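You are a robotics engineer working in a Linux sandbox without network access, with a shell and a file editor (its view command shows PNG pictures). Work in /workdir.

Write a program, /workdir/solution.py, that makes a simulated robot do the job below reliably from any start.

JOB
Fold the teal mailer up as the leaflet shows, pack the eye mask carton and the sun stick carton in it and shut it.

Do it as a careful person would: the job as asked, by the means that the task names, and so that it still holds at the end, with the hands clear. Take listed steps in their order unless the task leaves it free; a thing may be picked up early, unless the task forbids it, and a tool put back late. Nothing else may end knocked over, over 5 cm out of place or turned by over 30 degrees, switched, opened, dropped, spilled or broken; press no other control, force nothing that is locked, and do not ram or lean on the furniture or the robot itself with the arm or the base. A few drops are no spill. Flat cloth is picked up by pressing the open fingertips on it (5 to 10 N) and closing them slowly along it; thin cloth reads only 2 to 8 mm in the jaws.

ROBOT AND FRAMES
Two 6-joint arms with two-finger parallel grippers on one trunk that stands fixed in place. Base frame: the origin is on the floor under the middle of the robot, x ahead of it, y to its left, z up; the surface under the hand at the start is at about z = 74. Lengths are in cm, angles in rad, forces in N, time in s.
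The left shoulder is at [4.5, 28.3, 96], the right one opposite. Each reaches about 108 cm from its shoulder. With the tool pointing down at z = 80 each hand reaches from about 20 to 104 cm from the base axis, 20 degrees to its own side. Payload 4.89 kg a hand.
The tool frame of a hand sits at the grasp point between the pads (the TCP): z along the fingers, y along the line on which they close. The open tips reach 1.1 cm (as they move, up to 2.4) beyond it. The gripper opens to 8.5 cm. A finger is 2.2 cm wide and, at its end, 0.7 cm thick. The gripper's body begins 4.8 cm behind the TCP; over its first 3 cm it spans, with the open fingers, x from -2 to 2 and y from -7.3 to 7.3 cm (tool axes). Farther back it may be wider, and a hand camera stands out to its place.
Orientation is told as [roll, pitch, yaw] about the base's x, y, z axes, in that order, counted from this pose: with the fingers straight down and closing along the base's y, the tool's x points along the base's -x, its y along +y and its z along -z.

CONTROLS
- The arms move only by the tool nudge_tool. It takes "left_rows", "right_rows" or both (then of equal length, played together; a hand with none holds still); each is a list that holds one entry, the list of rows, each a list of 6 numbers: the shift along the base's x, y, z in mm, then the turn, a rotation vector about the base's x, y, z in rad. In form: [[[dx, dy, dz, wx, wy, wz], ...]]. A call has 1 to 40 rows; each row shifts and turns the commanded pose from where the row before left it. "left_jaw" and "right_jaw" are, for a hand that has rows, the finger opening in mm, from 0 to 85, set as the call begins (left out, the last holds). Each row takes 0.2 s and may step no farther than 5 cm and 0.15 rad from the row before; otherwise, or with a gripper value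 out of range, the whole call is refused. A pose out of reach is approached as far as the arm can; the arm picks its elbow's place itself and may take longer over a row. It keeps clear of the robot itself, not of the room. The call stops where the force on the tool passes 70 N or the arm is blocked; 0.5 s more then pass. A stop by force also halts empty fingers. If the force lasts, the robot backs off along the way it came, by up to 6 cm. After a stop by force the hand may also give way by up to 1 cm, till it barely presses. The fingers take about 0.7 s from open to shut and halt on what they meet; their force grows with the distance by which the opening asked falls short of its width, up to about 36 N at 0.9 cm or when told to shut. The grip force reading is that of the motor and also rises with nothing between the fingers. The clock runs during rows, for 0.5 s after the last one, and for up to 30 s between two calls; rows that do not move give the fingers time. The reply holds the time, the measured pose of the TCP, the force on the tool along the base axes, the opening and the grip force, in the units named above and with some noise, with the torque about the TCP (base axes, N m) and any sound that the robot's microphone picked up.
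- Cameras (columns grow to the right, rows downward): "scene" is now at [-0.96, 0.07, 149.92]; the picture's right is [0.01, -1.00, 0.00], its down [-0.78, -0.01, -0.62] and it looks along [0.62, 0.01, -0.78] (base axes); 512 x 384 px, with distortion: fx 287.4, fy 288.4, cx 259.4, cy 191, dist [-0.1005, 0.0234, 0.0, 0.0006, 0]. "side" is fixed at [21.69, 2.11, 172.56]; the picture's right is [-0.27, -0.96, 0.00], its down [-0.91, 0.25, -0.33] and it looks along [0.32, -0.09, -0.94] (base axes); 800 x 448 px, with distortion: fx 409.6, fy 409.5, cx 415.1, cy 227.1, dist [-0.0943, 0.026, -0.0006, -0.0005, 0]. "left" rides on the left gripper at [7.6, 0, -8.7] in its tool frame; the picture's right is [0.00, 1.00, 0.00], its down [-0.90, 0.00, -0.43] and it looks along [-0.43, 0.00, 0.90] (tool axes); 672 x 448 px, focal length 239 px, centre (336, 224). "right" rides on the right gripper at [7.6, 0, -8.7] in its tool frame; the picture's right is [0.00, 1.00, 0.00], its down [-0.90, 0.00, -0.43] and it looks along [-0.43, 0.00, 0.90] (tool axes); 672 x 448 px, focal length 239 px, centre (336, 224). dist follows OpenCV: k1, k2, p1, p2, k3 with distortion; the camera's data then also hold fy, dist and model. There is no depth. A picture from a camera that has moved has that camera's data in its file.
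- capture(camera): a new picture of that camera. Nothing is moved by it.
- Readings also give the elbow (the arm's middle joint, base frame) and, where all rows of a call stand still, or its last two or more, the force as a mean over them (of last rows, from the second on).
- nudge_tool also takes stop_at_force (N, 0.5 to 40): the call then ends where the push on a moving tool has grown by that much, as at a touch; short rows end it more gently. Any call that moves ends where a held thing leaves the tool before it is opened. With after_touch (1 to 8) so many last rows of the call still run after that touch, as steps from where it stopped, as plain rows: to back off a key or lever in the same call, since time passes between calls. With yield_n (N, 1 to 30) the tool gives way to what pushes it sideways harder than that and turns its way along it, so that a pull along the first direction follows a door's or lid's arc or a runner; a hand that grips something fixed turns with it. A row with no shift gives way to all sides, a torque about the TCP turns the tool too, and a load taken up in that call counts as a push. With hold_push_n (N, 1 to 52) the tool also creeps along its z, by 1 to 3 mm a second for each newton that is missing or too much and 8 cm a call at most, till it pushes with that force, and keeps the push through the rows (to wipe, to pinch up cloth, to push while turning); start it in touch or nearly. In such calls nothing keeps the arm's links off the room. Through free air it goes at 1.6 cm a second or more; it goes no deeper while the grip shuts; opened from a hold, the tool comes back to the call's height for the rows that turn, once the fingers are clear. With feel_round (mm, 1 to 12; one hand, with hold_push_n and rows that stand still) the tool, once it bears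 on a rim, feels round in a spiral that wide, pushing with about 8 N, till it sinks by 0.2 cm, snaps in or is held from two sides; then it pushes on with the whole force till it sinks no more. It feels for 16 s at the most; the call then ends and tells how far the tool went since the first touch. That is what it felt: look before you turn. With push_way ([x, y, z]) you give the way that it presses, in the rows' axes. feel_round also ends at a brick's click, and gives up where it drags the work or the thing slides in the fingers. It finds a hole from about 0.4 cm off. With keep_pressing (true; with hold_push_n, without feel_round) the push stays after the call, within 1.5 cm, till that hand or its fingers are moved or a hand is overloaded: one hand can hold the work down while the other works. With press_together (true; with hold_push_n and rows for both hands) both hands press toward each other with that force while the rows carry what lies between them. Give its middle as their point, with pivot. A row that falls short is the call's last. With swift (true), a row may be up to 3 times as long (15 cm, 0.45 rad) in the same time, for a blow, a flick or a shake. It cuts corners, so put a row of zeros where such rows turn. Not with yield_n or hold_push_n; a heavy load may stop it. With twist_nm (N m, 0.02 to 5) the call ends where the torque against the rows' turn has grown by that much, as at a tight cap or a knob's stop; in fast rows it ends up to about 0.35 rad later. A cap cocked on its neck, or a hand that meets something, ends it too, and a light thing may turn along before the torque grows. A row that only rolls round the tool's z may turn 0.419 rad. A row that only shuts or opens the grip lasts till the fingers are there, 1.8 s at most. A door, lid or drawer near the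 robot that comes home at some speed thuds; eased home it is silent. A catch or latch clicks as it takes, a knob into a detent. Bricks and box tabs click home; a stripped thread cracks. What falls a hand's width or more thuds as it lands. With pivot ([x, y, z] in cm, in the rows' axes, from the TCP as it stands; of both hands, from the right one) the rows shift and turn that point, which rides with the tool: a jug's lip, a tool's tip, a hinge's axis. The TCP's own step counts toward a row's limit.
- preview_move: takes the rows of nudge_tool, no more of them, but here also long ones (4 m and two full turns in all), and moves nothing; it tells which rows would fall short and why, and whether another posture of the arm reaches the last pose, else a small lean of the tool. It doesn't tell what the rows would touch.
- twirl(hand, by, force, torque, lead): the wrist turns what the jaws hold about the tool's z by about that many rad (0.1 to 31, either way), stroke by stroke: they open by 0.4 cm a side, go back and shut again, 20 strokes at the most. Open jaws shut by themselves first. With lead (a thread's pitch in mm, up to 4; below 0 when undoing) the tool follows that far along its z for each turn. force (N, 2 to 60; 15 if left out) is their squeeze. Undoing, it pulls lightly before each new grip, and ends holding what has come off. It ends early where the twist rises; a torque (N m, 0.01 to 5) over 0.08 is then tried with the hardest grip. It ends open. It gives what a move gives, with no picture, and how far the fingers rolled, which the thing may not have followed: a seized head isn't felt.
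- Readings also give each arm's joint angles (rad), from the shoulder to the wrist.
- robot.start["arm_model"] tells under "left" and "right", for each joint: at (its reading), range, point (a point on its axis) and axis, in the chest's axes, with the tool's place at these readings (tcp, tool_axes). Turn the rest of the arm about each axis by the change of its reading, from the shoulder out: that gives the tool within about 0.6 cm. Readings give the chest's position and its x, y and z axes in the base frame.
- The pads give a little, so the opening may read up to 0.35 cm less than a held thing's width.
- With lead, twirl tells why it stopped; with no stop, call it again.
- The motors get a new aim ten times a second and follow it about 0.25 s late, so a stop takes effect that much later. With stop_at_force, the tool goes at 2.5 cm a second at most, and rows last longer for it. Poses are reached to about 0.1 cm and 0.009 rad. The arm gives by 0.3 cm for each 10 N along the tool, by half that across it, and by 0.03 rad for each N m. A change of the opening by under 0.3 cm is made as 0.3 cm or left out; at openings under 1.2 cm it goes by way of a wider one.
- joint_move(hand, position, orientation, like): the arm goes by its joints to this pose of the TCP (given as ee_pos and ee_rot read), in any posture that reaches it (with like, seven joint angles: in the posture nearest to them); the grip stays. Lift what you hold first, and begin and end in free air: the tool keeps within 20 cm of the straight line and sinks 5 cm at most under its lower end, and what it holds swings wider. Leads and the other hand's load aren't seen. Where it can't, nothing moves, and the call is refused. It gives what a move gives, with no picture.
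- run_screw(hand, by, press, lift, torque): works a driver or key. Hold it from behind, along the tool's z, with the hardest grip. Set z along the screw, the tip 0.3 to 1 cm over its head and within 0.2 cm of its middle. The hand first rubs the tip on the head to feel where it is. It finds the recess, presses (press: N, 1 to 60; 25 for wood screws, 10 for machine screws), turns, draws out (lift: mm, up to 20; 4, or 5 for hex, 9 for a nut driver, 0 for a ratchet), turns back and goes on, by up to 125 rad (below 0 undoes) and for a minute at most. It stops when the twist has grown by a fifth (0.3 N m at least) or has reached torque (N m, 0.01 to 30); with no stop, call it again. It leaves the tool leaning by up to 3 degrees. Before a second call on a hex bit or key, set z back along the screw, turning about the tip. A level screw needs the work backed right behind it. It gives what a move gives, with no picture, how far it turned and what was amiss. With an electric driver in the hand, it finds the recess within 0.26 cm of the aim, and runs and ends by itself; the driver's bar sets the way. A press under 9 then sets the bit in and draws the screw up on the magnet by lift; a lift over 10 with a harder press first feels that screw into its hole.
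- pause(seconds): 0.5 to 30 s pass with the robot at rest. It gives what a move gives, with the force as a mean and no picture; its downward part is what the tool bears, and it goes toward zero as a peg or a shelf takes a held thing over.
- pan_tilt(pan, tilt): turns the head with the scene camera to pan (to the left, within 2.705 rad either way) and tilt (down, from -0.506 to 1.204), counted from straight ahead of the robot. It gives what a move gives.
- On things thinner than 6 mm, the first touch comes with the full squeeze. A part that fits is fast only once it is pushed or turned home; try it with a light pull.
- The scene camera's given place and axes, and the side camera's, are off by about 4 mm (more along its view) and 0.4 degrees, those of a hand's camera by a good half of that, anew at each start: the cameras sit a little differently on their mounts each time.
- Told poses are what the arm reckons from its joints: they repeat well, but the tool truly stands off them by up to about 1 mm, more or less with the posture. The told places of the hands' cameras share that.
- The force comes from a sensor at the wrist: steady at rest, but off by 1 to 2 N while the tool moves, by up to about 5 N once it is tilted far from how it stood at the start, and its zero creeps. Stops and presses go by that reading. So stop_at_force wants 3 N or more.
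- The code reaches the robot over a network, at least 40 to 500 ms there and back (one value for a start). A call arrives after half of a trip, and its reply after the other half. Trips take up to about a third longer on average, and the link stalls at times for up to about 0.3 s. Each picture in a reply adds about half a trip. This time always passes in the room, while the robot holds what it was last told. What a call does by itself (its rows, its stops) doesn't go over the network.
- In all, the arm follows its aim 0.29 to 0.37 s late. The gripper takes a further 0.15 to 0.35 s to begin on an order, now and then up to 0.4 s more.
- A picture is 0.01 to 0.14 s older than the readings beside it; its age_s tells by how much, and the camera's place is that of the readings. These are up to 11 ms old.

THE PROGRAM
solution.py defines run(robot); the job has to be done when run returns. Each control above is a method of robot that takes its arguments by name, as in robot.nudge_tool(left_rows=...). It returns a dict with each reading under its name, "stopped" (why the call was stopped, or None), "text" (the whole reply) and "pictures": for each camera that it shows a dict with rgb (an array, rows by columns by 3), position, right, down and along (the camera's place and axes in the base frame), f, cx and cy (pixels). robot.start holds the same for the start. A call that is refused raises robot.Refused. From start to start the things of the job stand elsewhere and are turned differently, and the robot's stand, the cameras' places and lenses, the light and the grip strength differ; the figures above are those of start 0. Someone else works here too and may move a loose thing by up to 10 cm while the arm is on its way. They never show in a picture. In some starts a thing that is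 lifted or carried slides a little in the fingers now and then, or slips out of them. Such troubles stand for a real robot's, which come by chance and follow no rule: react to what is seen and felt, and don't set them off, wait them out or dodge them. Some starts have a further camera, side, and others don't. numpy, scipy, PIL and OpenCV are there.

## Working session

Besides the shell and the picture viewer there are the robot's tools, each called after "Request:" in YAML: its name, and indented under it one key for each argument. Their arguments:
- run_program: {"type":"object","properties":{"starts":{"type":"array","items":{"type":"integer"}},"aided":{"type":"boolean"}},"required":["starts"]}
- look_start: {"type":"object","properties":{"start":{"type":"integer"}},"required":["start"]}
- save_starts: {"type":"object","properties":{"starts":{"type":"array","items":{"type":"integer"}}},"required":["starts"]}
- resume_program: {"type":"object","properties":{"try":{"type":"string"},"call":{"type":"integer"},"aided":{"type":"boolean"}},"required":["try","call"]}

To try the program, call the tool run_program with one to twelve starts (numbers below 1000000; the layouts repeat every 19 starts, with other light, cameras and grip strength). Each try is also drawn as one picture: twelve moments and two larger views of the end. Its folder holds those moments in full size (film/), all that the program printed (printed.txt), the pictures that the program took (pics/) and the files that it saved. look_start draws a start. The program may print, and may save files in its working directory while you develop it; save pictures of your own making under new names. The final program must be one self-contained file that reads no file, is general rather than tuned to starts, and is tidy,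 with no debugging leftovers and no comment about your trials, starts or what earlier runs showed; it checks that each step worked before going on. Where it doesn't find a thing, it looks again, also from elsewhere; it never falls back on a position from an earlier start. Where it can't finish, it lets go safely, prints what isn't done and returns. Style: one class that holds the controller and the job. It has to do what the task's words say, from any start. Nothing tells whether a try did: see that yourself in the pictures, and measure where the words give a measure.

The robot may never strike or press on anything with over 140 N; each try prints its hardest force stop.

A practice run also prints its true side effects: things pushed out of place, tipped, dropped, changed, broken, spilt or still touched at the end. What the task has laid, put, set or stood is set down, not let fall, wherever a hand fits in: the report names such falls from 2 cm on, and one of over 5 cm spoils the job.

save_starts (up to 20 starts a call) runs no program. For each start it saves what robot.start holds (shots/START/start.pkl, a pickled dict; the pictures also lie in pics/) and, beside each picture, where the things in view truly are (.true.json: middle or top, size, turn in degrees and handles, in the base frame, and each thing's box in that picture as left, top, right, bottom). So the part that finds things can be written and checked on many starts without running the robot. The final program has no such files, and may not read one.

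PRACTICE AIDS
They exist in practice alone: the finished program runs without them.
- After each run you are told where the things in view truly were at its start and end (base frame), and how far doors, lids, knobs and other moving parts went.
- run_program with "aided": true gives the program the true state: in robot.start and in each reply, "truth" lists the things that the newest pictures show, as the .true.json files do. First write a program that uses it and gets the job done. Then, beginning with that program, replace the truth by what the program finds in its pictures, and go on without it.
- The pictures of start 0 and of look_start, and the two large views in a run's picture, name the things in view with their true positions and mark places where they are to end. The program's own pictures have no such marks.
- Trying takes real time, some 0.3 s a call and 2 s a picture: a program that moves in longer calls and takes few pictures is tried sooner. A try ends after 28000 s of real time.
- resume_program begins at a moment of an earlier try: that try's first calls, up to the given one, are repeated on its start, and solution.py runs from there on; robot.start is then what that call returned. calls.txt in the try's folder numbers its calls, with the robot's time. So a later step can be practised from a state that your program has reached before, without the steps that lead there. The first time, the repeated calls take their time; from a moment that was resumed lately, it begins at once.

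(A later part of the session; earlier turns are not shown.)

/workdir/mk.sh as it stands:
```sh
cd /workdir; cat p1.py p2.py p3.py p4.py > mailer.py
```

```bash
cd /workdir; sed -n 312,356p mailer.py; echo ......; sed -n 620,900p mailer.py
```

```text
        return view['centre'] + view['focus'] * seen[..., :2] / np.maximum(seen[..., 2:], 1)

    @staticmethod
    def unproject(view, pixels, z):
        rays = np.c_[(pixels - view['centre']) / view['focus'], np.ones(len(pixels))] @ view['axes']
        return view['eye'] + rays * (z - view['eye'][2]) / np.minimum(rays[:, 2:], -.05)

    def map_table(self, views):
        """Maps the table's top and the things on it, and finds its front edge."""
        ground = np.dstack([GRID, np.full(GRID.shape[:2], self.pose[2])])
        pixels = [self.project(view, ground) for view in views]
        wood, teal = (np.any([sample(view[kind], at) for view, at in zip(views, pixels)], axis=0)
                      for kind in ('wood', 'teal'))
        wood = despeckled(wood, 5).astype(np.uint8)
        count, labels, stats, _ = cv2.connectedComponentsWithStats(wood | teal)
        if count < 2 or stats[1:, 4].max() * CELL ** 2 < 2000:
            return False
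        wood *= labels == 1 + stats[1:, 4].argmax()
        self.table = cv2.fillConvexPoly(0 * wood, cv2.convexHull(cv2.findNonZero(wood)), 1) > 0
        self.clutter = self.table & (wood == 0)
        self.edge = np.array([np.median(GRID[wood.argmax(axis=0)[wood.any(axis=0)], 0, 0]), 0])
        return self.find_edge(views, 8)

    def find_edge(self, views, within):
        """Fits the table's front edge as (x at y = 0, slope). The pictures' tops face the robot."""
        points = []
        for view in views:
            rows, columns = view['wood'].argmax(axis=0), np.arange(view['wood'].shape[1])
            clear = (rows > 3) & (distance_to(view['teal'])[rows, columns] > 6)
            points.append(self.unproject(view, np.c_[columns, rows - 1][clear], self.pose[2]))
        x, y, _ = np.vstack(points).T
        near = abs(x - self.edge[0] - self.edge[1] * y) < within
        if near.sum() < 200:
            return False
        self.edge = least_squares(lambda line: (line[0] + line[1] * y - x)[near], self.edge,
                                  loss='cauchy', f_scale=.3).x
        return True

    def find_carton(self, name, views):
        """A carton's place on the table as x, y and the yaw of its length, from the view nearest to it."""
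        colour, length, width = CARTONS[name]
        found = []
        for view in views:
            coloured = despeckled(view[colour], 3)
            height = view['eye'][2] - self.pose[2]
......
            tight = np.maximum(0, 3 - np.where(on_map(self.table, points), on_map(room, points), 3)).max(-1)[:, :-1]
            tight += np.maximum(0, 7 - self.inset(placed([(0, 5, 0)], paths[:, :-1])[:, :, 0]))
            for k in HANDS:
                finger = np.where(early, *(placed([1.12 * cage[k]], paths[:, :-1])[:, :, 0] for cage in cages))
                tight += np.maximum(0, 2 - self.inset(finger)) + np.maximum(0, self.stretch(k, finger) - 88)
                tight += np.maximum(0, 7 - on_map(room, finger)) / 3
            gaps = np.array([self.carton_gap(name, points).min(-1) for name in CARTONS])
            in_way = (gaps.min(-1) < 2) | (gaps[..., -1] < 3.5)
            length = np.linalg.norm(np.diff(paths[..., :2], axis=1), axis=-1).sum(-1)
            return 10 * tight.sum(-1) + 40 * in_way.sum(0) + length + abs(paths[:, -1, 1])

        random, best = np.random.default_rng(0), np.zeros(7)
        for spread in (9, 9, 6, 4, 2.5, 1.5):
            plans = best + spread * random.normal(size=(300, 7)) * np.linspace(0, 1.3, 300)[:, None]
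            best = plans[costs(np.array([poses(plan) for plan in plans])).argmin()]
        path = poses(best)
        count = len(path) - 1 if regrip == square else 1 + np.argmax(abs(path[:, 3] - square) <= 88)
        return path, count, cages[0]

    def stroke(self, corners, path):
        """Slides the blank through poses with a fingertip in each of two inner corners.

        Says False, with the blank untouched, if it or a carton no longer lies where it was seen."""
        tool = lean(0, 0, 90 * round((180 - (path[0][3] + path[-1][3]) / 2) / 90))
        table = {k: self.pose[2] for k in HANDS}

        def lead(stations, **pace):
            paths = {k: [] for k in HANDS}
            for pose, gap, height in stations:
                for k, corner in corners.items():
                    tip = corner + np.sign(corner) * (bulge(tool, X) + gap, bulge(tool, Y) + gap, 0)
                    tcp = np.r_[placed([tip], pose)[0, :2], table[k] + height + TIP]
                    paths[k].append((tcp, turn(Z, pose[3]) @ tool))
            self.move(paths, {k: 0 for k in HANDS}, **pace)

        lead([(path[0], 1.2, 20), (path[0], 1.2, 5)])
        views, cartons = self.views(), dict(self.cartons)
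        if not self.locate(views, {}, (), 0, 0) or np.linalg.norm((self.pose - path[0]) / (1, 1, 1, 2)) > 2:
            return False
        for name in CARTONS:
            if self.find_carton(name, views) and math.dist(self.cartons[name][:2], cartons[name][:2]) > 2.5:
                return False
        lead([(self.pose, 1.2, 1)])
        unloaded = {k: self.load(k) for k in HANDS}
        for _ in range(8):
            lead([(self.pose, 1.2, -.2)], step=.6)
            short = [k for k in HANDS if self.load(k) - unloaded[k] < 2]
            table.update({k: table[k] - .15 if k in short else self.measured(k)[0][2] - TIP for k in HANDS})
            if not short:
                break
        if short or abs(table[-1] - table[1]) > .27:
            return False
        self.pose[2] = (table[-1] + table[1]) / 2
        lead([(self.pose, 1.2, -.12), (self.pose, .05, -.12)], step=.5)
        lead([(pose, .05, -.12) for pose in path[1:]], step=1.5, swing=.09)
        self.pose = np.r_[path[-1][:2], self.pose[2], path[-1][3]]
        tips = {k: self.to_mailer(*self.measured(k))[0] for k in HANDS}
        lead([(self.pose, .6, .2), (self.pose, .8, 3)], step=1)
        if corners[-1][1] == corners[1][1]:
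            lag = (tips[-1] + tips[1]) / 2 - (0, CORNER[1] + bulge(tool, Y), 0)
            self.pose[:2] = placed([lag], self.pose)[0, :2]
            self.pose[3] += math.degrees((tips[1] - tips[-1])[1] / (tips[1] - tips[-1])[0])
        return True

    def calibrate(self, views):
        """Corrects the cameras' told places by the blank, whose pose the fingers have just felt."""
        fits = [self.fit_mailer([view], self.pose, {}) for view in views]
        if any(misfit > .2 or np.linalg.norm((pose - self.pose) / (1, 1, 1, 2)) > 1.3 for pose, _, misfit in fits):
            return False
        for k, view, (pose, _, _) in zip(HANDS, views, fits):
            self.camera_error[k][:2] += (self.pose - pose)[:2]
            view['eye'][:2] += (self.pose - pose)[:2]
        return True

    def place_blank(self):
        self.survey()
        for _ in range(9):
            goal = self.folding_place(self.pose[1])
            lined_up = abs(goal[3] - self.pose[3]) < 5 and abs(goal[1]) < 3.2 and self.pose[0] > goal[0]
            if lined_up:
                path, count, corners = np.linspace(self.pose, goal, 12), 12, {k: CORNER * (k, 1, 1) for k in HANDS}
            else:
                path, count, corners = self.plan_slide()
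            self.make_room(path)
            if not self.attempt(self.stroke, corners, path[:count]):
                self.survey()
                continue
            views = self.look_at_mailer()
            if lined_up and self.calibrate(views) and self.find_edge(views, 2) \
                    and abs(self.inset(self.pose) - INSET) < .8:
                return
            if not self.locate(views, {}):
                self.survey()
        raise RuntimeError("the blank could not be slid to the table's edge")

    # ---- Folding. Card springs back by about half, so each crease is bent far past its place. ----

    @staticmethod
    def behind_wall(e, angle, x, radius, tool, depth, gap=0.):
        """Fingers on the outside of the back (e = 1) or front (e = -1) wall, raised by angle."""
        point = np.array([x, e * (4.9 + radius * cos(angle)), .15 + radius * sin(angle)])
        return levering(point, np.array([0, e * sin(angle), -cos(angle)]), tool, depth, gap)

    def raise_back_wall(self):
        """The left hand rocks the blank over the table's edge, so that the right gets under the lid."""
        holder, lifter, edge, width = lean(18, 180, 0), lean(50, 25, 205), -self.inset(self.pose), 6.6

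        def rock(angle, height):
            axes = turn(X, angle)
            return opened(edge * Y + axes @ (-1, 1.1, .64 + height), axes @ holder, width)

        def lift(angle, x=7.7, radius=18):
            return self.behind_wall(1, angle, x, radius, lifter, 3.2)

        under = lift(25, radius=18.3)[0]
        self.go_both([((-8, edge, 12), holder), rock(0, 1.5)],
                     [((14, 22.3, 14), lean(10, 0, 230)), (under + (6, 2.5, 0), lifter)], {-1: width, 1: 0})
        self.go_both([rock(0, -.5), rock(20, -.5)], [(under + (5, 2, -2), lifter)], step=.7, swing=.07)
        self.go(1, (under - 2 * Z, lifter), (under, lifter), step=2)
        self.go(-1, rock(10, -.5), rock(-1, -.52), step=.5, swing=.06)
        self.go(1, *map(lift, (30, 40, 50, 60, 67, 74)), step=3)
        self.wait(3)
        self.go(1, *map(lift, (60, 45, 28)), lift(28, 17, 20), step=3)
        self.shift(-1, 3.5 * Z)

    def raise_front_wall(self):
        """The front wall overhangs the table, so the right hand gets under it from the front."""
        holder, lifter = lean(25, 170, 260), lean(26, 270, 360)

        def lift(angle, gap=0.):
            return self.behind_wall(-1, angle, 2.5, 5.92, lifter, np.interp(angle, (90, 140), (1.7, 1.3)), gap)

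        self.go_both([touching((-9, 0, 12), holder), touching((-2.5, 2.3, 1.5), holder)],
                     [((14, -10, 16), lifter), ((2.5, -12.7, 3), lifter)], {-1: 0, 1: 0})
        self.go_both([touching((-2.5, 2.3, -1.1), holder)], [((2.5, -11.7, -1.3), lifter)], step=2)
        self.go(1, lift(0, .3), *map(lift, range(10, 141, 10)), lift(140, -.5), step=1.5)
        self.wait(6)
        self.go(1, *map(lift, (120, 95, 65)), ((8, -10, 9), lifter), step=2)
        self.shift(-1, 9 * Z)

    def bend_back_wall(self):
        """Bends the half-raised back wall over the floor, while the left hand holds the side flap down."""
        holder, lifter, pusher = lean(20, 180, 180), lean(50, 25, 205), lean(20, 50, 250)
        low = np.clip(self.folds['back'] - 4, 19, 30)

        def lift(angle, x=7.7, radius=18):
            return self.behind_wall(1, angle, x, radius, lifter, 3.2)

        def push(angle, x, radius, share, depth, gap=0.):
            return self.behind_wall(1, angle, x, radius, blend(lifter, pusher, share), depth, gap)

        def hold(height):
            return opened((-16.5, 1.6, height), holder, 4.6)

        self.go_both([((-14, 1.6, 9), holder), hold(5), hold(1.5)],
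                     [((24, 5, 18), lean(10, 0, 250)), lift(low, 17, 20)], {-1: 4.6, 1: 0})
        self.go(-1, hold(-.35), step=.6)
        self.go(1, lift(low), step=2.5)
        self.go(1, *map(lift, range(40, 111, 10)), push(122, 6, 15, .4, 2), push(130, 3, 10, .8, 1),
                push(135, 0, 6, 1, .5), push(140, -1, 5.5, 1, .5, -.3), step=3)
        self.wait(6)
        self.go(1, push(130, 3, 10, .8, 1), push(115, 6, 15, .5, 2), *map(lift, (100, 85, 72)),
                lift(72, 19, 20), step=3)
        self.shift(-1, 11 * Z)

    def raise_walls(self):
        if self.folds.get('front', 0) < 70:
            self.raise_front_wall()
        self.bend_back_wall()

    def fold_ears(self, k):
        """Bends both ears of one side inward, while the other hand presses on the floor.

        That opens the walls a little, so each is nudged back: the front one itself, the back one by the wing."""
        holder = lean(14, side(-k, -22), side(-k, -45))
        pushers = {1: lean(50, side(k, 0), 270), -1: lean(50, side(k, 15), 270)}

        def push(e, angle, gap=0.):
            up, inward = np.array([0, e * cos(83), sin(83)]), np.array([0, -e * sin(83), cos(83)])
            point = (k * 8.98, e * 4.9, .15) + 1.8 * up + 3 * (k * X * cos(angle) + inward * sin(angle))
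            return touching(point, pushers[e], k * X * sin(angle) - inward * cos(angle), .15 + gap)

        def nudge(e, angle, out=0.):
            x, radius = (10.5, 11) if e > 0 else (8, 4.3)
            return self.behind_wall(e, angle, k * (x + out), radius, pushers[e], 0)

        way_in = [((-k * 18, -3, 14), holder), ((-k * 6, -.5, 11), holder), touching((-k * 3, .6, 1.5), holder)]
        self.go(-k, *way_in, jaw=0)
        self.go(-k, touching((-k * 3, .6, -1), holder), step=1)
        for e in (1, -1):
            start, tool = push(e, 0, 1.5)
            self.go(k, (start + (k * 9, 0, 7), tool), (start + (k * 4, 0, .5), tool), (start, tool), jaw=0)
            self.go(k, *[push(e, angle) for angle in range(0, 141, 20)], push(e, 140, -.7), step=1.2)
            self.wait(4)
            self.go(k, *[push(e, angle) for angle in (115, 90, 65)], (push(e, 65)[0] + (k * 4, 0, 2), tool), step=2)
        if k > 0:
            for e in (-1, 1):
                self.go(k, nudge(e, 90, 6), nudge(e, 66, 6), nudge(e, 66))
                self.go(k, nudge(e, 87.5 - e), nudge(e, 87.5 - e), nudge(e, 72), nudge(e, 72, 6), step=1.2)
        self.shift(k, (k * 4, 0, 5))
        self.go(-k, *way_in[::-1])

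    def pinch(self, k, y, z, tilt):
        """Comes down astride the ears or the rolled wall of one side and shuts the jaws on them."""
        tip, tool = np.array([k * 8.98, y, z]), lean(tilt, 270, 270)
        self.go(k, opened(tip - 10 * tool[:, 2] + k * X, tool, 3.2), opened(tip - 5.5 * tool[:, 2], tool, 3.2), jaw=3.2)
        self.go(k, opened(tip, tool, 3.2), step=2.5)
        if self.load(k) > 12:
            raise InterruptedError(f'felt its {HANDS[k]} fingers land on the mailer')
        self.jaw(k, 0)
        self.go(k, (tip, tool))

    def grip_side(self, k):
        """Holds the box down by a rolled wall."""
        self.pinch(k, -1.6, 3, 15)
        self.shift(k, -.25 * Z)

    def drag(self, k, pose):
        """Slides the box to a pose with the hand that holds it."""
        tip, tool = self.here(k)
        self.pose = pose
        self.go(k, (tip + .1 * Z, tool), (tip, tool), step=1.5)

    def offer_flap(self, k):
        """The other hand turns the box a little, so that this side's flap overhangs the table well."""
        self.drag(-k, self.folding_place(self.pose[1]) - (0, 0, 0, 2 * k))

    def stand_walls_up(self):
        """Holds the front and back walls upright by their left ears, pinched together and pushed down."""
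        def height():
            return self.to_mailer(*self.measured(-1))[0][2]

        self.pinch(-1, .1, 1.7, 6)
        self.offer_flap(1)
        goal = height() - 4.9 * math.radians(np.clip(90 - (self.folds['front'] + self.folds['back']) / 2, 3, 9))
        while height() > goal + .13:
            if self.load(-1) > 38:
                raise RuntimeError('the front and back walls could not be stood upright')
            self.shift(-1, -np.clip(height() - goal, .15, .25) * Z)
        self.shift(-1, (height() - .25 - self.here(-1)[0][2]) * Z)

    def release_side(self, k):
        self.jaw(k, 3)
        tip, tool = self.here(k)
        self.shift(k, tool[:, 2] * (8.5 - tip[2]) / tool[2, 2], (k * 9, -1, 4))

    def roll_side(self, k):
        """Raises a side wall, rolls it in over the ears and presses it home till its tab clicks."""
        lifter = lean(35, side(k, 0), side(k, 180))
        off_table = np.clip(-2.3 - self.inset(placed([k * 23 * X], self.pose))[0], -4.1, -3.3)

        def lift(angle, gap=0.):
            edge = np.array([k * (9.32 + 12.3 * cos(angle)), off_table, .15 + 12.3 * sin(angle)])
            normal = np.array([k * sin(angle), 0, -cos(angle)])
            return levering(edge, normal, lifter, np.interp(angle, (0, 30), (1.05, 2.3)), gap)

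        def inner_finger(x, z, tilt, width=4):
            tool = turn(X, 5) @ lean(tilt, side(k, 0), 270)
            outward = tool[:, 1] * np.sign(tool[0, 1]) * k
            return opened((k * x, -.3, z) + outward * (width / 2 + .35), tool, width)

        def push(angle, off=1.1, width=4):
            x, z = 9.32 + 10.3 * cos(angle) + off * sin(angle), .15 + 10.3 * sin(angle) - off * cos(angle)
            return inner_finger(x, z, 32, width)

        start, upright, clicks = lift(0, .3)[0], lean(5, 270, 270), self.clicks
        self.go(k, (start + (k * 3, 0, 9), lifter), (start + (k * 2.4, 0, 3), lifter), jaw=0)
        self.go(k, (start + (k * 2.2, 0, 0), lifter), (start, lifter), *map(lift, range(10, 61, 10)), step=1.5)
        self.go(k, push(72, 1.2, 0))
        self.go(k, push(75), push(75), push(80), push(88, .7), step=1, jaw=4)
        self.go(k, inner_finger(8.4, 9.8, 32), inner_finger(7.1, 8.8, 32), inner_finger(6.4, 7.6, 30),
                inner_finger(5.9, 6, 16), step=1)
        for overdrive in (.55, .75, .9):
            self.go(k, inner_finger(5.7, 3.8, 0), inner_finger(5.8, 1.3, 0), step=.8)
            for width in (2.6, 1.6, .7):
                self.go(k, *[opened((k * (9.4 - width / 2), -.3, 1.3), upright, width)] * 5, jaw=width)
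            if self.width(k) > 1.3:
                self.go(k, *[inner_finger(5.8, 1.3, 0)] * 4, jaw=4)
                continue
            self.shift(k, -.7 * Z, step=.3)
            self.jaw(k, 3)
```

```bash
cd /workdir; sed -n 900,1200p mailer.py
```

```text
            self.jaw(k, 3)
            self.go(k, ((k * 9, -.8, 8), upright))
            self.go(k, *[((k * 9, -.8, 7.2), upright)] * 2, jaw=0)
            self.go(k, ((k * 9, -.8, 6.3 - overdrive), upright), step=.5)
            self.go(k, ((k * 9, -.8, 8.5), upright))
            if self.clicks > clicks:
                return
            self.go(k, *[inner_finger(5.9, 8, 0)] * 3, jaw=4)
        raise RuntimeError(f'the {HANDS[k]} wall did not click home')

    def roll_right_side(self):
        self.stand_walls_up()
        self.roll_side(1)
        self.release_side(-1)

    def roll_left_side(self):
        self.grip_side(1)
        self.offer_flap(-1)
        self.roll_side(-1)
        self.shift(-1, (-9, 0, 3))
        self.drag(1, self.packing_place())
        self.release_side(1)

    def fold_wing(self, k):
        """Pushes a wing round with the rear finger, then pinches it nearly flat to the lid."""
        tool, width = lean(62, side(k, 0), side(k, 180)), 5

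        def push(angle, gap=0.):
            turned = turn(Z, k * np.interp(angle, (0, 80), (45, 0))) @ tool
            normal, rear = np.array([k * sin(angle), cos(angle), 0]), turned[:, 1] * np.sign(turned[1, 1])
            point = np.array([k * (8.2 + 3.6 * cos(angle)), 5 - 3.6 * sin(angle) - .3 * cos(angle), 9.3])
            stand_off = 1.1 * abs(turned[:, 0] @ normal) + .35 * abs(rear @ normal) + .15 + gap
            return opened(point + normal * stand_off + rear * (width / 2 + .35), turned, width)

        start, pinch = push(0, 2), [opened((k * 5, 4.4, 9.3), tool, 1.3)] * 4
        self.go(k, (start[0] + (k * 10, -6, 5), tool), (start[0] + (k * 7, 0, 1), tool), start, jaw=width)
        self.go(k, *map(push, (0, 20, 40, 60, 80, 100, 115)), opened((k * 5, 4.4, 9.3), tool, width), step=1.3)
        self.go(k, *pinch, jaw=1.3)
        self.wait(6)
        self.go(k, *pinch, *map(push, (115, 95, 70)), (push(70)[0] + (k * 5, 0, 2), tool), jaw=width, step=1.5)
        self.go(k, ((k * 17, -3, 14), lean(15, 270, 270)))

    @staticmethod
    def on_lid(lid, along, tuck=0., out=0.):
        """The point that lies along the lid from its hinge, and from there out along the tuck flap."""
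        return (0, 4.95, 6.07) + turn(X, lid) @ Z * along + turn(X, lid + tuck) @ Z * out

    def fold_tuck(self):
        """Pinches the tuck flap and bends it forward, and by it the lid back, out of the way of packing."""
        tool = lean(20, 0, 0)

        def grip(lid, tuck, out=3.2):
            return self.on_lid(lid, 9.45, tuck, out) + 2.5 * X, turn(X, lid + tuck) @ tool

        self.go(1, ((17, 0, 24), tool), opened(*grip(-1, 0, 8), 4), jaw=4)
        self.go(1, opened(*grip(-1, 0), 4), step=2.5)
        self.jaw(1, 0)
        self.go(1, *[grip(-7 * i, 10.8 * i) for i in range(1, 11)],
                *[grip(-70 + 8.25 * i, 108 - 12 * i) for i in range(1, 5)])
        self.jaw(1, 4)
        self.go(1, opened(*grip(-37, 60, 9), 4), ((17, 3, 26), lean(0, 0, 315)))

    def fold_lid_flaps(self):
        for k in HANDS:
            self.grip_side(-k)
            self.fold_wing(k)
            if k > 0:
                self.fold_tuck()
            self.release_side(-k)

    # ---- Packing and shutting ----

    def is_packed(self, name, views):
        """Whether the carton shows inside the box, and not over its side walls."""
        colour, length, width = CARTONS[name]

        def areas(xs, z):
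            points = placed([(x, y, z) for x in xs for y in np.arange(-4, 4.1, .5)], self.pose)
            return [sample(despeckled(view[colour], 3), self.project(view, points)).sum() / 4 for view in views]

        inside, on_walls = areas(np.arange(-7, 7.1, .5), 3), areas((-9.2, -8.7, 8.7, 9.2), 6.2)
        return max(inside) > .25 * length * width and min(on_walls) < .6

    def put_in(self, name, height):
        """Carries a carton in over a side wall, in front of the wing, and sets it down at this height."""
        k, width = self.pick_up(name), CARTONS[name][2]

        def at(x, y, bottom):
            return self.to_base(*opened((x, y, bottom + .8), lean(0, 0, side(k, 0)), width))

        tcp, tool = self.aim[k]
        x, y, _ = self.to_mailer(tcp, tool)[0]
        way_in = [at(k * 19, -3.3, 2.2), at(k * 17, -3.3, 7.2), at(0, -3.3, 7.2), at(0, -.3, 7.2)]
        if not self.carry(name, k, [(tcp + 2.2 * Z, tool), at(k * max(19, k * x), y, 2.2), *way_in], step=3):
            return
        x = -k * np.clip(self.offset_in_jaws(name, k), -3, 3)
        if self.carry(name, k, [at(x, -.3, 7.2), at(x, -.3, height)], step=1):
            self.carrying = None
            self.jaw(k, width + .3)
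            self.move({k: [at(x, -.3, 7.2), *way_in[2:0:-1]]})

    def shut_lid(self):
        """The left hand bears on its side wall; the right, astride lid and tuck flap, steers the flap in."""
        holder, upright, width = lean(38, 180, 270), lean(0, 0, 0), 4.2

        def outside(lid, along, tuck=0., out=0.):
            return self.on_lid(lid, along, tuck, out) + turn(X, lid + tuck) @ Y * .15 - X

        def finger(point, tilt, offset):
            return opened(point + turn(X, tilt) @ Y * offset, turn(X, tilt) @ upright, width)

        def steer(lid, tuck, tilt=0):
            """The front fingertip bears on the flap, with its outer edge at first and then with its inner."""
            point = outside(lid, 9.45, tuck, np.interp(tuck, (75, 105), (3.7, 3.2)))
            return finger(point, tilt, width / 2 + np.interp(lid + tuck, (70, 110), (.7, 0)))

        def press(lid, tilt):
            return finger(outside(lid, 6.8), tilt, -width / 2)

        rest = np.array([-8.75, -1.5, 6.62])
        self.go(-1, (rest + (-6, -2, 5), holder), (rest + 1.2 * Z, holder), jaw=0)
        self.go(-1, (rest - Z, holder), step=.6)
        start, tool = steer(min(self.folds['lid'], 60) - 10, 45)
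        self.go(1, ((16, 8, 28), upright), (start + (0, 1, 7), tool), (start + Y, tool), jaw=width)
        self.settle(1)
        self.go(1, steer(-25, 50), steer(-10, 57), steer(5, 62), steer(20, 68), steer(32, 74), step=1.5)
        self.go(1, steer(39, 84), steer(43, 98), steer(45, 111, 2), steer(48, 119, 4), steer(55, 120, 10),
                steer(61, 119, 16), steer(66, 113, 22), press(73, 14), press(78, -5), step=.7)
        self.shift(-1, (-.5, 0, 2.5), (-8, -2, 5))
        self.go(1, press(97, -12), step=.4)
        self.wait(3)
        if self.load(1) > 24:
            raise InterruptedError('felt something block the lid')
        self.shift(1, 1.5 * Z, 3 * Z, step=1)
        self.go(1, *[((0, -3, 8), upright)] * 2, jaw=0)
        self.go(1, ((0, -3, 5.6), upright), step=.5)
        self.wait(4)
        self.shift(1, 2 * Z, 6 * Z, step=1.5)

    # ---- The job ----

    def let_go(self):
        """Sets down what is carried, opens any pinch and lifts both hands clear."""
        self.aim = {k: self.measured(k) for k in HANDS}
        k, self.carrying = self.carrying, None
        if k:
            down = [[0, 0, -5, 0, 0, 0]] * 30
            self.reading = self.robot.nudge_tool(**{HANDS[k] + '_rows': [down]}, stop_at_force=7)
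            self.aim = {k: self.measured(k) for k in HANDS}
        for k in HANDS:
            if self.width(k) > .12:
                self.jaw(k, min(8.5, self.width(k) + 1))
            tcp, tool = self.aim[k]
            clear = tcp - 8 * tool[:, 2] + 2 * Z
            self.move({k: [(clear, tool), (np.r_[clear[:2], self.pose[2] + 32], tool)]})

    def push_by_flaps(self, goal):
        """Slides the mailer toward a pose with a fingertip on the front or back edge of each flat side flap."""
        def station(k, pose, gap, height):
            e = 1 if self.inset(placed([k * 20 * X], self.pose))[0] > INSET else -1
            tcp = placed([(k * 20, e * (5.1 + gap), height + TIP)], pose)[0]
            return tcp, turn(Z, pose[3]) @ lean(0, 0, side(k, 0))

        self.move({k: [station(k, self.pose, 1, height) for height in (20, 3)] for k in HANDS})
        way = [(self.pose, 1, -.1), *((pose, 0, -.1) for pose in np.linspace(self.pose, goal, 8)), (goal, 1, 3)]
        self.move({k: [station(k, *place) for place in way] for k in HANDS}, step=1)
        self.pose = goal

    def put_back(self):
        """Brings the mailer back to where it is worked on, if it has been shifted."""
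        for _ in range(4):
            boxed = 'left outer wall' in self.folds
            goal = self.packing_place() if boxed else self.folding_place(self.pose[1])
            if not boxed:
                self.make_room([self.pose, goal])
            if np.linalg.norm((goal - self.pose) / (1, 1, 1, 5)) < (3 if boxed else 1.2):
                return
            if 'right outer wall' in self.folds:
                self.grip_side(1)
                self.drag(1, goal)
                self.release_side(1)
            else:
                self.push_by_flaps(goal)
            if not self.locate(self.look_at_mailer(), self.folds):
                break
        raise RuntimeError('the mailer could not be brought back to its place')

    def attempt(self, action, *arguments):
        """Does an action and gives its result. If the robot has to stop in it, lets go and gives None."""
        try:
            return action(*arguments)
        except InterruptedError as stop:
            print(f'Looking again, as the robot {stop}.')
            return self.let_go()

    def fold(self, action, creases):
        """Does a fold till the pictures show it. Each crease has its angle, then any limits to check."""
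        before, expected = self.folds, {name: angles[0] for name, angles in creases.items()}
        limits = {name: angles[1:] for name, angles in creases.items() if angles[1:]}
        flaps = [name for name in creases if name.endswith(('ear', 'outer wall', 'tuck'))]
        for _ in range(3):
            self.put_back()
            self.attempt(action)
            views = self.look_at_mailer()
            if not self.locate(views, {**before, **expected}, limits) and not self.locate(views, before, limits):
                break
            if expected.keys() <= self.folds.keys() \
                    and all(low < self.folds[name] < high for name, (low, high) in limits.items()) \
                    and not any(self.lies_flat(views, name) for name in flaps):
                return
            self.folds = {**before, **{name: self.folds[name] for name in limits}}
        raise RuntimeError('the fold does not look as it should')

    def pack(self, name, height):
        for _ in range(4):
            self.put_back()
            self.attempt(self.put_in, name, height)
            views = self.look_at_mailer()
            if not self.locate(views, self.folds, ['lid']):
                break
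            if self.is_packed(name, views):
                return
            self.seek_carton(name)
        raise RuntimeError(f'the {name} could not be put in')

    def steps(self):
        def fold(action, creases):
            return lambda: self.fold(action, creases)

        def ears(k, angle, least):
            walls = dict.fromkeys(('front', 'back'), (angle, least, 100))
            return fold(lambda: self.fold_ears(k), {**walls, **{f'{HANDS[k]} {wall} ear': (87,) for wall in walls}})

        def rolled(k):
            return {**dict.fromkeys(('front', 'back'), (90, 75, 105)),
                    **{f'{HANDS[k]} {part}': (90,) for part in ('outer wall', 'wall top', 'inner wall')}}

        lid_flaps = dict(lid=(-29, -55, -12), tuck=(49,), **{f'{hand} wing': (99, 75, 130) for hand in HANDS.values()})
        return [
            ("put the blank at the table's edge", self.place_blank),
            ('raise the back wall', fold(self.raise_back_wall, dict(back=(27, 18, 60), lid=(0, -12, 12)))),
            ('crease the front and back walls', fold(self.raise_walls, dict(front=(83, 72, 105), back=(82, 72, 105)))),
            ('fold the left ears in', ears(-1, 75, 60)),
            ('fold the right ears in', ears(1, 81, 74)),
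            ('roll the right wall in', fold(self.roll_right_side, rolled(1))),
            ('roll the left wall in', fold(self.roll_left_side, rolled(-1))),
            ('fold the wings and the tuck flap', fold(self.fold_lid_flaps, lid_flaps)),
            ('pack the eye mask carton', lambda: self.pack('eye mask carton', 1.3)),
            ('pack the sun stick carton', lambda: self.pack('sun stick carton', 2.15)),
            ('shut the lid', fold(self.shut_lid, dict(lid=(91, 70, 180), tuck=(88,))))]

    def run(self):
        steps = self.steps()
        try:
            while steps:
                steps[0][1]()
                steps.pop(0)
            print('The mailer is folded, packed and shut.')
        except (RuntimeError, ValueError, InterruptedError, self.robot.Refused) as trouble:
            print(f'Stopped: {trouble}. Not done:', '; '.join(name for name, _ in steps))
            with contextlib.suppress(InterruptedError, self.robot.Refused):
                self.let_go()


def run(robot):
    MailerPacker(robot).run()
```

```bash
cd /workdir; grep -n "" runs/049_start70/trace.txt | sed -n 48,62p | cut -c1-420; cat odd.sh; sh odd.sh 049 | cut -c1-260 | head -60
```

```text
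48:65 t124 L756 l(-2.6 2.7 0.3)F(-5 5 27)w0.2 r(2.4 -1.4 3.2)F(1 -6 4)w0.0 | box 0.1 0.5 0 t0 LFe=-6 RFe=-6
49:66 t128 L757 l(-2.6 2.7 0.3)F(-4 5 27)w0.2 r(7.9 -10.0 9.1)F(1 1 -0)w0.0 | box 0.1 0.5 0 t0 F=81 LFe=-1 RFe=-1
50:67 t129 L758 l(-2.5 2.3 8.2)F(-0 1 -0)w0.0 | box 0.0 0.3 0 t2 
51:68 t135 L774 l(-16.5 1.7 1.4)F(-0 1 0)w4.6 r(15.2 22.6 6.6)F(1 -3 -0)w0.0 | box 0.0 0.3 1 t3 F=78
52:69 t136 L776 l(-16.5 1.8 0.4)F(0 -1 26)w4.7 | box 0.0 0.3 1 t0 
53:70 t138 L777 l(-16.5 1.8 0.4)F(1 -1 26)w4.7 r(5.9 20.8 5.7)F(1 -2 -1)w0.0 | box 0.0 0.3 1 t0 
54:71 t143 L778 l(-16.5 1.8 0.4)F(1 -1 26)w4.7 r(-1.3 1.5 4.2)F(3 1 6)w0.0 | box 0.0 0.3 1 t0 B=138 lid=4 LBe=-3 RBe=-3
55:72 t150 L780 l(-16.5 1.8 0.4)F(1 -1 26)w4.7 r(-1.3 1.4 4.0)F(2 -1 4)w0.0 | box 0.0 0.3 1 t0 LBe=-6 RBe=-6
56:73 t154 L781 l(-16.5 1.8 0.4)F(-0 -1 26)w4.7 r(16.6 11.5 16.8)F(0 -2 -1)w0.0 | box 0.0 0.3 1 t0 B=80 lid=1 LBe=-1 RBe=-1
57:74 t156 L783 l(-16.5 1.7 9.7)F(-0 0 -0)w4.6 | box 0.0 0.3 1 t0  STOP
58:75 t157 L783 l(-16.4 1.6 10.4)F(-1 1 0)w4.6 r(16.8 11.6 16.6)F(0 -2 -0)w0.0 | box 0.0 0.3 1 t0 
59:76 t161 L453 l(-17.0 3.7 27.6)F(-0 -0 0)w0.0 r(17.1 7.4 27.6)F(-0 -0 -1)w0.0 | box 0.0 0.3 1 t0 
60:77 t162 L269 | box 0.0 0.3 1 t0 
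61:80 t166 L807 r(3.1 0.5 1.8)F(0 -1 0)w0.0 | box -0.1 -0.0 0 t0 
62:81 t167 L808 r(3.1 0.6 0.4)F(3 -5 30)w0.0 | box -0.1 -0.0 0 t0 
for d in runs/$1_*; do echo "== $d $(grep '==' $d/log.txt | sed 's/.*Fmax//' | tr '\n' '|')"; grep -v "held thing left\|heard: click\|== \|locate 1\|offset\|picked\|edge True\|stroke True\|calibrate True\|packed.*True\|is folded\|aside" $d/log.txt | cut -c1-170; done
== runs/049_start109  4 4| 13 4| 29 9| 4 31| 28 4| 18 15| 9 6| 6 5| 1 2| 1 2| 18 17|
== runs/049_start113  7 8| 16 3| 32 9| 4 29| 32 3| 17 20| 12 6| 6 5| 2 1| 1 1| 20 10|
== runs/049_start64  5 8| 12 4| 28 10| 3 30| 29 3| 13 15| 14 5| 4 7| 1 1| 1 1| 19 13|
== runs/049_start65  6 10| 11 6| 31 10| 2 29| 28 6| 11 11| 11 6| 5 6| 1 1| 1 1| 21 9|
== runs/049_start66  5 5| 12 3| 28 9| 2 26| 27 2| 20 16| 12 5| 5 4| 4 1| 1 1| 18 7|
[220 t486] packed sun stick carton False [ 81.5 -34.4  74.9]
== runs/049_start67  4 8| 12 2| 31 8| 4 31| 31 2| 14 14| 18 6| 5 5| 2 1| 1 1| 21 10|
== runs/049_start68  5 9| 13 2| 30 9| 2 33| 33 3| 13 11| 19 6| 7 6| 2 1| 1 1| 20 10|
== runs/049_start69  6 6| 12 3| 32 7| 3 28| 31 2| 17 12| 12 4| 5 4| 2 1| 1 2| 20 10|
== runs/049_start70  7 6| 15 3| 32 7| 3 32| 32 3| 19 20| 19 7| 4 5| 4 2| 1 2| 21 11|
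   call 55 STOP stopped in row 4 (left hand): the force on the tool passed its limit at 70 N (the readings are from after the 
Looking again, as the robot stopped in row 4 (left hand): the force on the tool passed its limit at 70 N (the readings are from after the stop); the commanded pose is now
[61 t107] locate 0 mis 0.41 (39.4 0.1 74.01 -90.1) err -0.43 -0.04 -1.1 B=33/31
[223 t482] packed eye mask carton False [47.  21.7 74.9]
== runs/049_start71  4 6| 10 3| 29 9| 3 29| 31 3| 20 18| 18 5| 6 5| 2 1| 2 1| 19 8|
== runs/049_start72  5 7| 14 3| 30 9| 3 29| 30 2| 10 13| 14 7| 6 6| 1 1| 1 1| 21 8|
== runs/049_start73  7 5| 13 5| 28 10| 2 30| 29 5| 12 12| 19 8| 5 7| 2 1| 2 1| 19 8|
```

```bash
cd /workdir; grep -n "" runs/049_start70/trace.txt | sed -n 26,47p | cut -c1-300; cat runs/049_start70/log.txt | sed -n 1,30p | cut -c1-400; sed -n 50,60p runs/049_start70/calls.txt | cut -c1-400
```

```text
26:37 t60 L269 | box -0.1 -0.0 0 t0 
27:40 t66 L735 l(-0.8 -0.2 1.4)F(-0 0 0)w6.6 r(12.0 24.0 4.8)F(1 -1 -0)w0.0 | box -0.1 -0.0 0 t0 
28:41 t69 L737 l(-0.8 -0.4 0.3)F(-1 -6 14)w6.8 r(11.0 23.4 2.8)F(1 -2 -0)w0.0 | box -0.1 -0.1 0 t19 
29:42 t70 L738 l(-0.8 -0.3 0.3)F(-1 -6 14)w6.8 r(6.0 21.4 4.8)F(1 -1 -1)w0.0 | box -0.1 -0.1 0 t19 
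30:43 t73 L739 l(-0.8 -0.1 -0.0)F(-1 1 15)w6.8 r(6.0 21.4 4.7)F(1 -1 -2)w0.0 | box -0.1 -0.0 0 t0 B=16 lid=11
31:44 t75 L740 l(-0.8 -0.1 -0.0)F(-2 1 15)w6.8 r(5.5 10.5 14.8)F(0 -0 -1)w0.0 | box -0.1 -0.0 0 t0 B=68 tuck=2
32:45 t79 L741 l(-0.8 -0.1 -0.0)F(-1 1 15)w6.8 | box -0.1 -0.0 0 t0 
33:46 t82 L742 l(-0.8 -0.1 -0.0)F(-2 1 15)w6.8 r(15.3 22.5 6.5)F(0 -2 -0)w0.0 | box -0.1 -0.0 0 t0 B=32 lid=1
34:47 t83 L743 l(-0.8 -0.2 2.9)F(-0 0 -1)w6.6 | box -0.1 -0.0 0 t0  STOP
35:48 t84 L743 l(-0.8 -0.3 2.9)F(-0 1 -0)w6.6 r(15.2 22.5 6.6)F(0 -2 -1)w0.0 | box -0.1 -0.0 0 t0 
36:49 t88 L453 l(-17.0 3.4 27.6)F(0 -0 0)w0.0 r(17.0 7.5 27.7)F(-0 -0 -0)w0.0 | box -0.1 -0.0 0 t0 
37:50 t89 L269 | box -0.1 -0.0 0 t0 
38:53 t94 L752 l(-2.4 2.3 1.8)F(-0 1 0)w0.0 r(2.5 -12.6 3.1)F(1 1 0)w0.0 | box -0.0 0.0 0 t0 
39:54 t96 L754 l(-2.4 2.3 0.4)F(-3 -5 32)w0.0 r(2.5 -11.7 -1.3)F(0 1 1)w0.0 | box -0.0 0.0 0 t0 
40:55 t97 L755 l(-2.4 2.5 0.6)F(-1 2 3)w0.0 r(2.6 -11.1 -1.1)F(0 0 1)w0.0 | box -0.0 0.4 1 t0 B=31 STOP
41:56 t99 L1054 l(-5.8 3.0 29.7)F(-0 1 -0)w0.0 | box -0.0 0.4 1 t0 
42:57 t102 L1054 r(2.5 -14.7 29.8)F(1 1 1)w0.0 | box -0.0 0.4 1 t0 
43:58 t106 L453 l(-17.0 3.4 27.5)F(0 0 0)w0.0 r(16.9 7.4 27.6)F(-0 -1 0)w0.0 | box -0.0 0.4 1 t0 
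44:59 t107 L269 | box -0.0 0.4 1 t0 
45:62 t112 L752 l(-2.5 2.3 1.8)F(-0 1 0)w0.0 r(2.5 -12.7 3.1)F(1 1 -0)w0.0 | box -0.1 -0.0 0 t0 
46:63 t114 L754 l(-2.6 2.4 0.3)F(-7 -4 30)w0.2 r(2.4 -11.7 -1.2)F(0 -0 1)w0.0 | box -0.1 -0.0 0 t0 
47:64 t118 L755 l(-2.6 2.7 0.3)F(-5 5 27)w0.2 r(2.4 -1.5 3.2)F(0 -6 4)w0.0 | box 0.0 0.4 0 t0 F=137 LFe=-4 RFe=-4
[4 t5] edge True 37.82 -0.00
[4 t5] locate 1 mis 0.00 (51.1 -19.6 74.00 -91.7) err -0.08 -0.22 0.3 
[10 t16] offset eye mask carton 0.0 [0.5  0.03 2.05]
[10 t16] picked eye mask carton -1 [ 49.4   17.06 165.03] w 5.16
[15 t23] aside eye mask carton [ 55.37  29.91 179.83]
[18 t26] locate 1 mis 0.02 (51.2 -19.5 74.00 -92.0) err 0.01 -0.09 0.0 
[23 t41] stroke True [ 51.12 -19.62  74.   -91.69] -> [ 46.32   0.    74.   -90.  ]
[27 t44] locate 1 mis 0.00 (46.5 -0.1 74.02 -91.7) err -0.08 -0.18 -0.7 
[30 t47] locate 1 mis 0.00 (46.5 0.0 74.02 -91.8) err -0.06 -0.06 -0.8 
[35 t57] stroke True [ 46.52  -0.08  74.02 -91.74] -> [ 39.32  -0.08  74.02 -90.  ]
[39 t60] calibrate True [0.09 0.28 0.  ] [ 0.42 -0.2   0.  ] pose [ 39.43  -0.02  74.01 -90.27] [ 0.03 -0.12  0.01 -0.27]
[39 t60] edge True 38.04 -0.18
[39 t60] == 0 put the blank at the table's edge Fmax 7 6
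   call 47 STOP stopped in row 1 (left hand): the held thing left the tool; the commanded pose is now the measured one
[52 t89] locate 1 mis 0.01 (39.4 0.1 74.01 -90.1) err -0.03 -0.04 -0.1 B=33/32 lid=1/1
[52 t89] == 1 raise the back wall Fmax 15 3
   call 55 STOP stopped in row 4 (left hand): the force on the tool passed its limit at 70 N (the readings are from after the 
Looking again, as the robot stopped in row 4 (left hand): the force on the tool passed its limit at 70 N (the readings are from after the stop); the commanded pose is now the measured one.
[61 t107] locate 0 mis 0.41 (39.4 0.1 74.01 -90.1) err -0.43 -0.04 -1.1 B=33/31
[61 t107] locate 1 mis 0.01 (39.8 0.0 74.01 -89.3) err 0.03 -0.07 -0.3 B=32/31 F=7/1
   call 74 STOP stopped in row 3 (left hand): the held thing left the tool; the commanded pose is now the measured one
[79 t162] locate 1 mis 0.00 (40.1 -0.1 74.01 -88.2) err 0.02 -0.08 -0.2 B=80/80 F=80/78
[79 t162] == 2 crease the front and back walls Fmax 32 7
[95 t200] locate 1 mis 0.00 (40.2 -0.0 74.01 -88.1) err 0.07 -0.01 -0.1 B=74/73 F=76/74
[95 t200] == 3 fold the left ears in Fmax 3 32
[115 t250] locate 1 mis 0.00 (40.2 -0.1 74.01 -88.2) err 0.03 -0.06 -0.2 B=80/80 F=83/81
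[115 t250] == 4 fold the right ears in Fmax 32 3
   call 136 heard: click
[147 t308] locate 1 mis 0.00 (39.7 -0.3 74.01 -91.6) err 0.08 -0.22 0.4 B=89/88 F=91/89
[147 t308] == 5 roll the right wall in Fmax 19 20
50 89.2 s pause
51 89.3 s capture
52 89.5 s capture
53 94.2 s nudge_tool
54 95.6 s nudge_tool
55 97.0 s nudge_tool
56 99.4 s nudge_tool
57 101.8 s nudge_tool
58 105.7 s nudge_tool
59 106.8 s pause
60 107.0 s capture
```

```bash
cd /workdir; cat dev.py; cat devsol.py
```

```text
"""Debug subclass: logs estimates against the truth, saves views and state."""
import pickle, time, sys, os
from mailer import *
import mailer
from lib1 import SHORT
np.set_printoptions(precision=2,suppress=True,linewidth=220)
NAME={'teal mailer '+a:b for a,b in [('front wall','front'),('back wall','back'),('lid','lid'),('tuck flap','tuck')]}
for h in('left','right'):
    NAME.update({f'teal mailer {h} {a}':f'{h} {b}' for a,b in [('outer wall',)*2,('wall top',)*2,('inner wall',)*2,('front ear',)*2,('back ear',)*2,('lid wing','wing')]})
AB={v:SHORT[k] for k,v in NAME.items()}
def frames():
    f=sys._getframe()
    while f: yield f; f=f.f_back
class Spy:
    owner=None
    def __init__(s,r): s.r=r; s.start=r.start; s.Refused=r.Refused; s.T={}; s.n=0; s.pics=[]; s.fmax={'left':0,'right':0}; s.note(r.start)
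    def note(s,x):
        for t in x.get('truth',[]) or []: s.T[t['name']]=t
        for h in s.fmax:
            if h+'_force' in x: s.fmax[h]=max(s.fmax[h],np.linalg.norm(x[h+'_force']))
        if x.get('stopped'): print('   call',s.n,'STOP',x['stopped'][:110])
        for l in x.get('text','').split('\n'):
            if any(w in l for w in('heard','reach','short','clear of')): print('   call',s.n,l[:150])
        return x
    def __getattr__(s,n):
        def f(**k):
            s.n+=1; x=s.note(getattr(s.r,n)(**k))
            if n=='capture': s.pics.append((k['camera'],x['pictures'][k['camera']]))
            elif s.owner: s.owner.trace(x,k)
            return x
        return f
class Dev(MailerPacker):
    quiet=False
    def __init__(s,r): s.raw=r; super().__init__(Spy(r)); s.looks=0; s.robot.owner=s; s.tr=open('trace.txt','w',buffering=1)
    def truth(s):
        T=s.robot.T; m=T.get('teal mailer')
        return (np.r_[m['centre'][:2],74,m['yaw']],{v:T[k]['now'] for k,v in NAME.items() if k in T}) if m else (None,{})
    def trace(s,x,k):
        p,A=s.truth(); o='%d t%.0f L%d'%(s.robot.n,x['clock'],next((f.f_lineno for f in frames() if f.f_code.co_filename.endswith('mailer.py') and f.f_code.co_name not in('move','go','go_both','shift','jaw','wait','lead','carry','withdraw')),0)); old=s.reading; s.reading=x
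        for j,h in HANDS.items():
            F=turn(Z,-s.pose[3])@x[h+'_force']
            if h+'_rows' in k or np.linalg.norm(F)>3: o+=' %s(%.1f %.1f %.1f)F(%.0f %.0f %.0f)w%.1f'%(h[0],*s.to_mailer(*s.measured(j))[0],*F,x[h+'_width'])
        if p is not None: o+=' | box %.1f %.1f %.0f t%s '%(*(turn(Z,-s.pose[3])@(p-s.pose)[:3])[:2],wrap(p[3]-s.pose[3]),s.robot.T['teal mailer'].get('tilt',''))+' '.join('%s=%.0f'%(AB[n],v) for n,v in A.items() if abs(v-s.lastA.get(n,0))>1.5)
        s.lastA={n:v if abs(v-s.lastA.get(n,0))>1.5 else s.lastA.get(n,0) for n,v in {**s.lastA,**A}.items()}
        s.reading=old; s.tr.write(o+(' STOP' if x.get('stopped') else '')+(' click' if 'click' in x['text'] else '')+'\n')
    lastA={}; fine=False
    def go(s,k,*path,**kw):
        if not s.fine: return super().go(k,*path,**kw)
        for p in path: super().go(k,p,**kw)
    def log(s,*a): print('[%d t%.0f]'%(s.robot.n,s.reading['clock']),*a)
    def state(s): return {k:v for k,v in s.__dict__.items() if k not in('robot','raw','reading','tr')}
    def locate(s,views,folds,*a):
        before=s.pose.copy(); ok=super().locate(views,folds,*a); p,A=s.truth(); s.looks+=1
        if ok and type(s.raw).__name__=='Sim' and a and 'front' in a[0] and 'left outer wall' not in folds: s.folds['front']+=3; s.folds['back']+=3
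        if not s.quiet: pickle.dump(dict(pics=s.robot.pics[-2:],before=before,asked=folds,pose=s.pose,folds=s.folds,truth=(p,A),T=s.robot.T,err=s.camera_error,wood=s.wood,call=s.robot.n),open('look%02d.pkl'%s.looks,'wb'))
        e='' if p is None else 'err %.2f %.2f %.1f'%(*(s.pose-p)[:2],wrap((s.pose-p)[3]))
        s.log('locate',int(ok),'mis %.2f'%s.mis,'(%.1f %.1f %.2f %.1f)'%tuple(s.pose),e,' '.join('%s=%.0f'%(AB[k],v)+('/%.0f'%A[k] if k in A else '') for k,v in s.folds.items() if a and k in a[0]))
        return ok
    def lies_flat(s,views,c):
        r=super().lies_flat(views,c)
        if r: s.log('FLAT',c)
        return r
    def fit_mailer(s,*a):
        r=super().fit_mailer(*a); s.mis=r[2]; return r
    def calibrate(s,views):
        ok=super().calibrate(views); p,_=s.truth(); s.log('calibrate',ok,s.camera_error[-1],s.camera_error[1],'pose',s.pose,'' if p is None else s.pose-p); return ok
    def find_edge(s,*a):
        ok=super().find_edge(*a); s.log('edge',ok,'%.2f %.2f'%(s.edge[0],math.degrees(s.edge[1]))); return ok
    def stroke(s,c,path):
        ok=super().stroke(c,path); s.log('stroke',ok,path[0],'->',path[-1]); return ok
    def pick_up(s,name):
        k=super().pick_up(name); s.log('picked',name,k,s.cartons[name],'w',s.width(k)); return k
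    def offset_in_jaws(s,name,k):
        r=super().offset_in_jaws(name,k); t=s.robot.T.get(name); s.log('offset',name,r,t and (s.measured(k)[1].T@(t['centre']-s.measured(k)[0])))
        if not s.quiet: pickle.dump((s.robot.pics[-1],s.measured(k),t,s.pose,name,s.wood),open('snap%03d.pkl'%s.robot.n,'wb'))
        return r
    def set_aside(s,name,sw):
        super().set_aside(name,sw); s.log('aside',name,s.cartons[name])
    def is_packed(s,name,views):
        ok=super().is_packed(name,views); s.log('packed',name,ok,np.array(s.robot.T.get(name,{}).get('centre',0))); return ok
    def steps(s):
        def wrapit(i,name,f):
            def g():
                try: f()
                finally:
                    s.log('== %d'%i,name,'Fmax %.0f %.0f'%tuple(s.robot.fmax.values())); s.robot.fmax={'left':0,'right':0}
                    if type(s.raw).__name__=='Sim': s.raw.report()
                if not s.quiet: pickle.dump((s.state(),s.raw.state() if type(s.raw).__name__=='Sim' else None),open('state%d.pkl'%i,'wb'))
            return name,g
        return [wrapit(i,*x) for i,x in enumerate(super().steps())][s.first:s.last]
    first=0; last=99; lenient=False
def run(robot,state=None,first=0,last=99,lenient=False):
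    Dev.lenient=lenient; b=Dev(robot); b.first=first; b.last=last
    if state: b.__dict__.update(pickle.load(open(state,'rb'))[0]); b.first=first; b.last=last
    b.run(); return b
def find_state(robot):
    import glob,re
    best=(1e9,None,0)
    for lg in glob.glob('/workdir/runs/*/log.txt'):
        for m in re.finditer(r'\[(\d+) t(\d+)\] == (\d+)',open(lg).read()):
            fn=os.path.dirname(lg)+'/state%s.pkl'%m[3]
            if abs(int(m[2])-robot.start['clock'])<8 and os.path.exists(fn):
                st=pickle.load(open(fn,'rb'))[0]; e=sum(np.linalg.norm(st['aim'][j][0]-robot.start[h+'_ee_pos']) for j,h in HANDS.items())+.05*abs(int(m[2])-robot.start['clock'])
                best=min(best,(e,fn,int(m[3])+1))
    return best
def real(robot,count=99,**k):
    import contextlib,traceback
    if robot.start['clock']>1 and 'state' not in k:
        e,k['state'],k['first']=find_state(robot); k['last']=k['first']+count; print('resumed',e,k)
    elif 'last' not in k: k['last']=count
    with open('log.txt','w',buffering=1) as f, contextlib.redirect_stdout(f):
        try: run(robot,**k)
        except Exception: traceback.print_exc(file=f)
    print(open('log.txt').read().strip().split('\n')[-1][:200])
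import sys; sys.path.insert(0,'/workdir')
import dev
def run(robot): dev.real(robot)
```

```bash
cd /workdir; sh mk.sh; cp mailer.py solution.py; diff solution.py old/049/mailer.py && echo same; python -c "import solution"
```

```text
same
```

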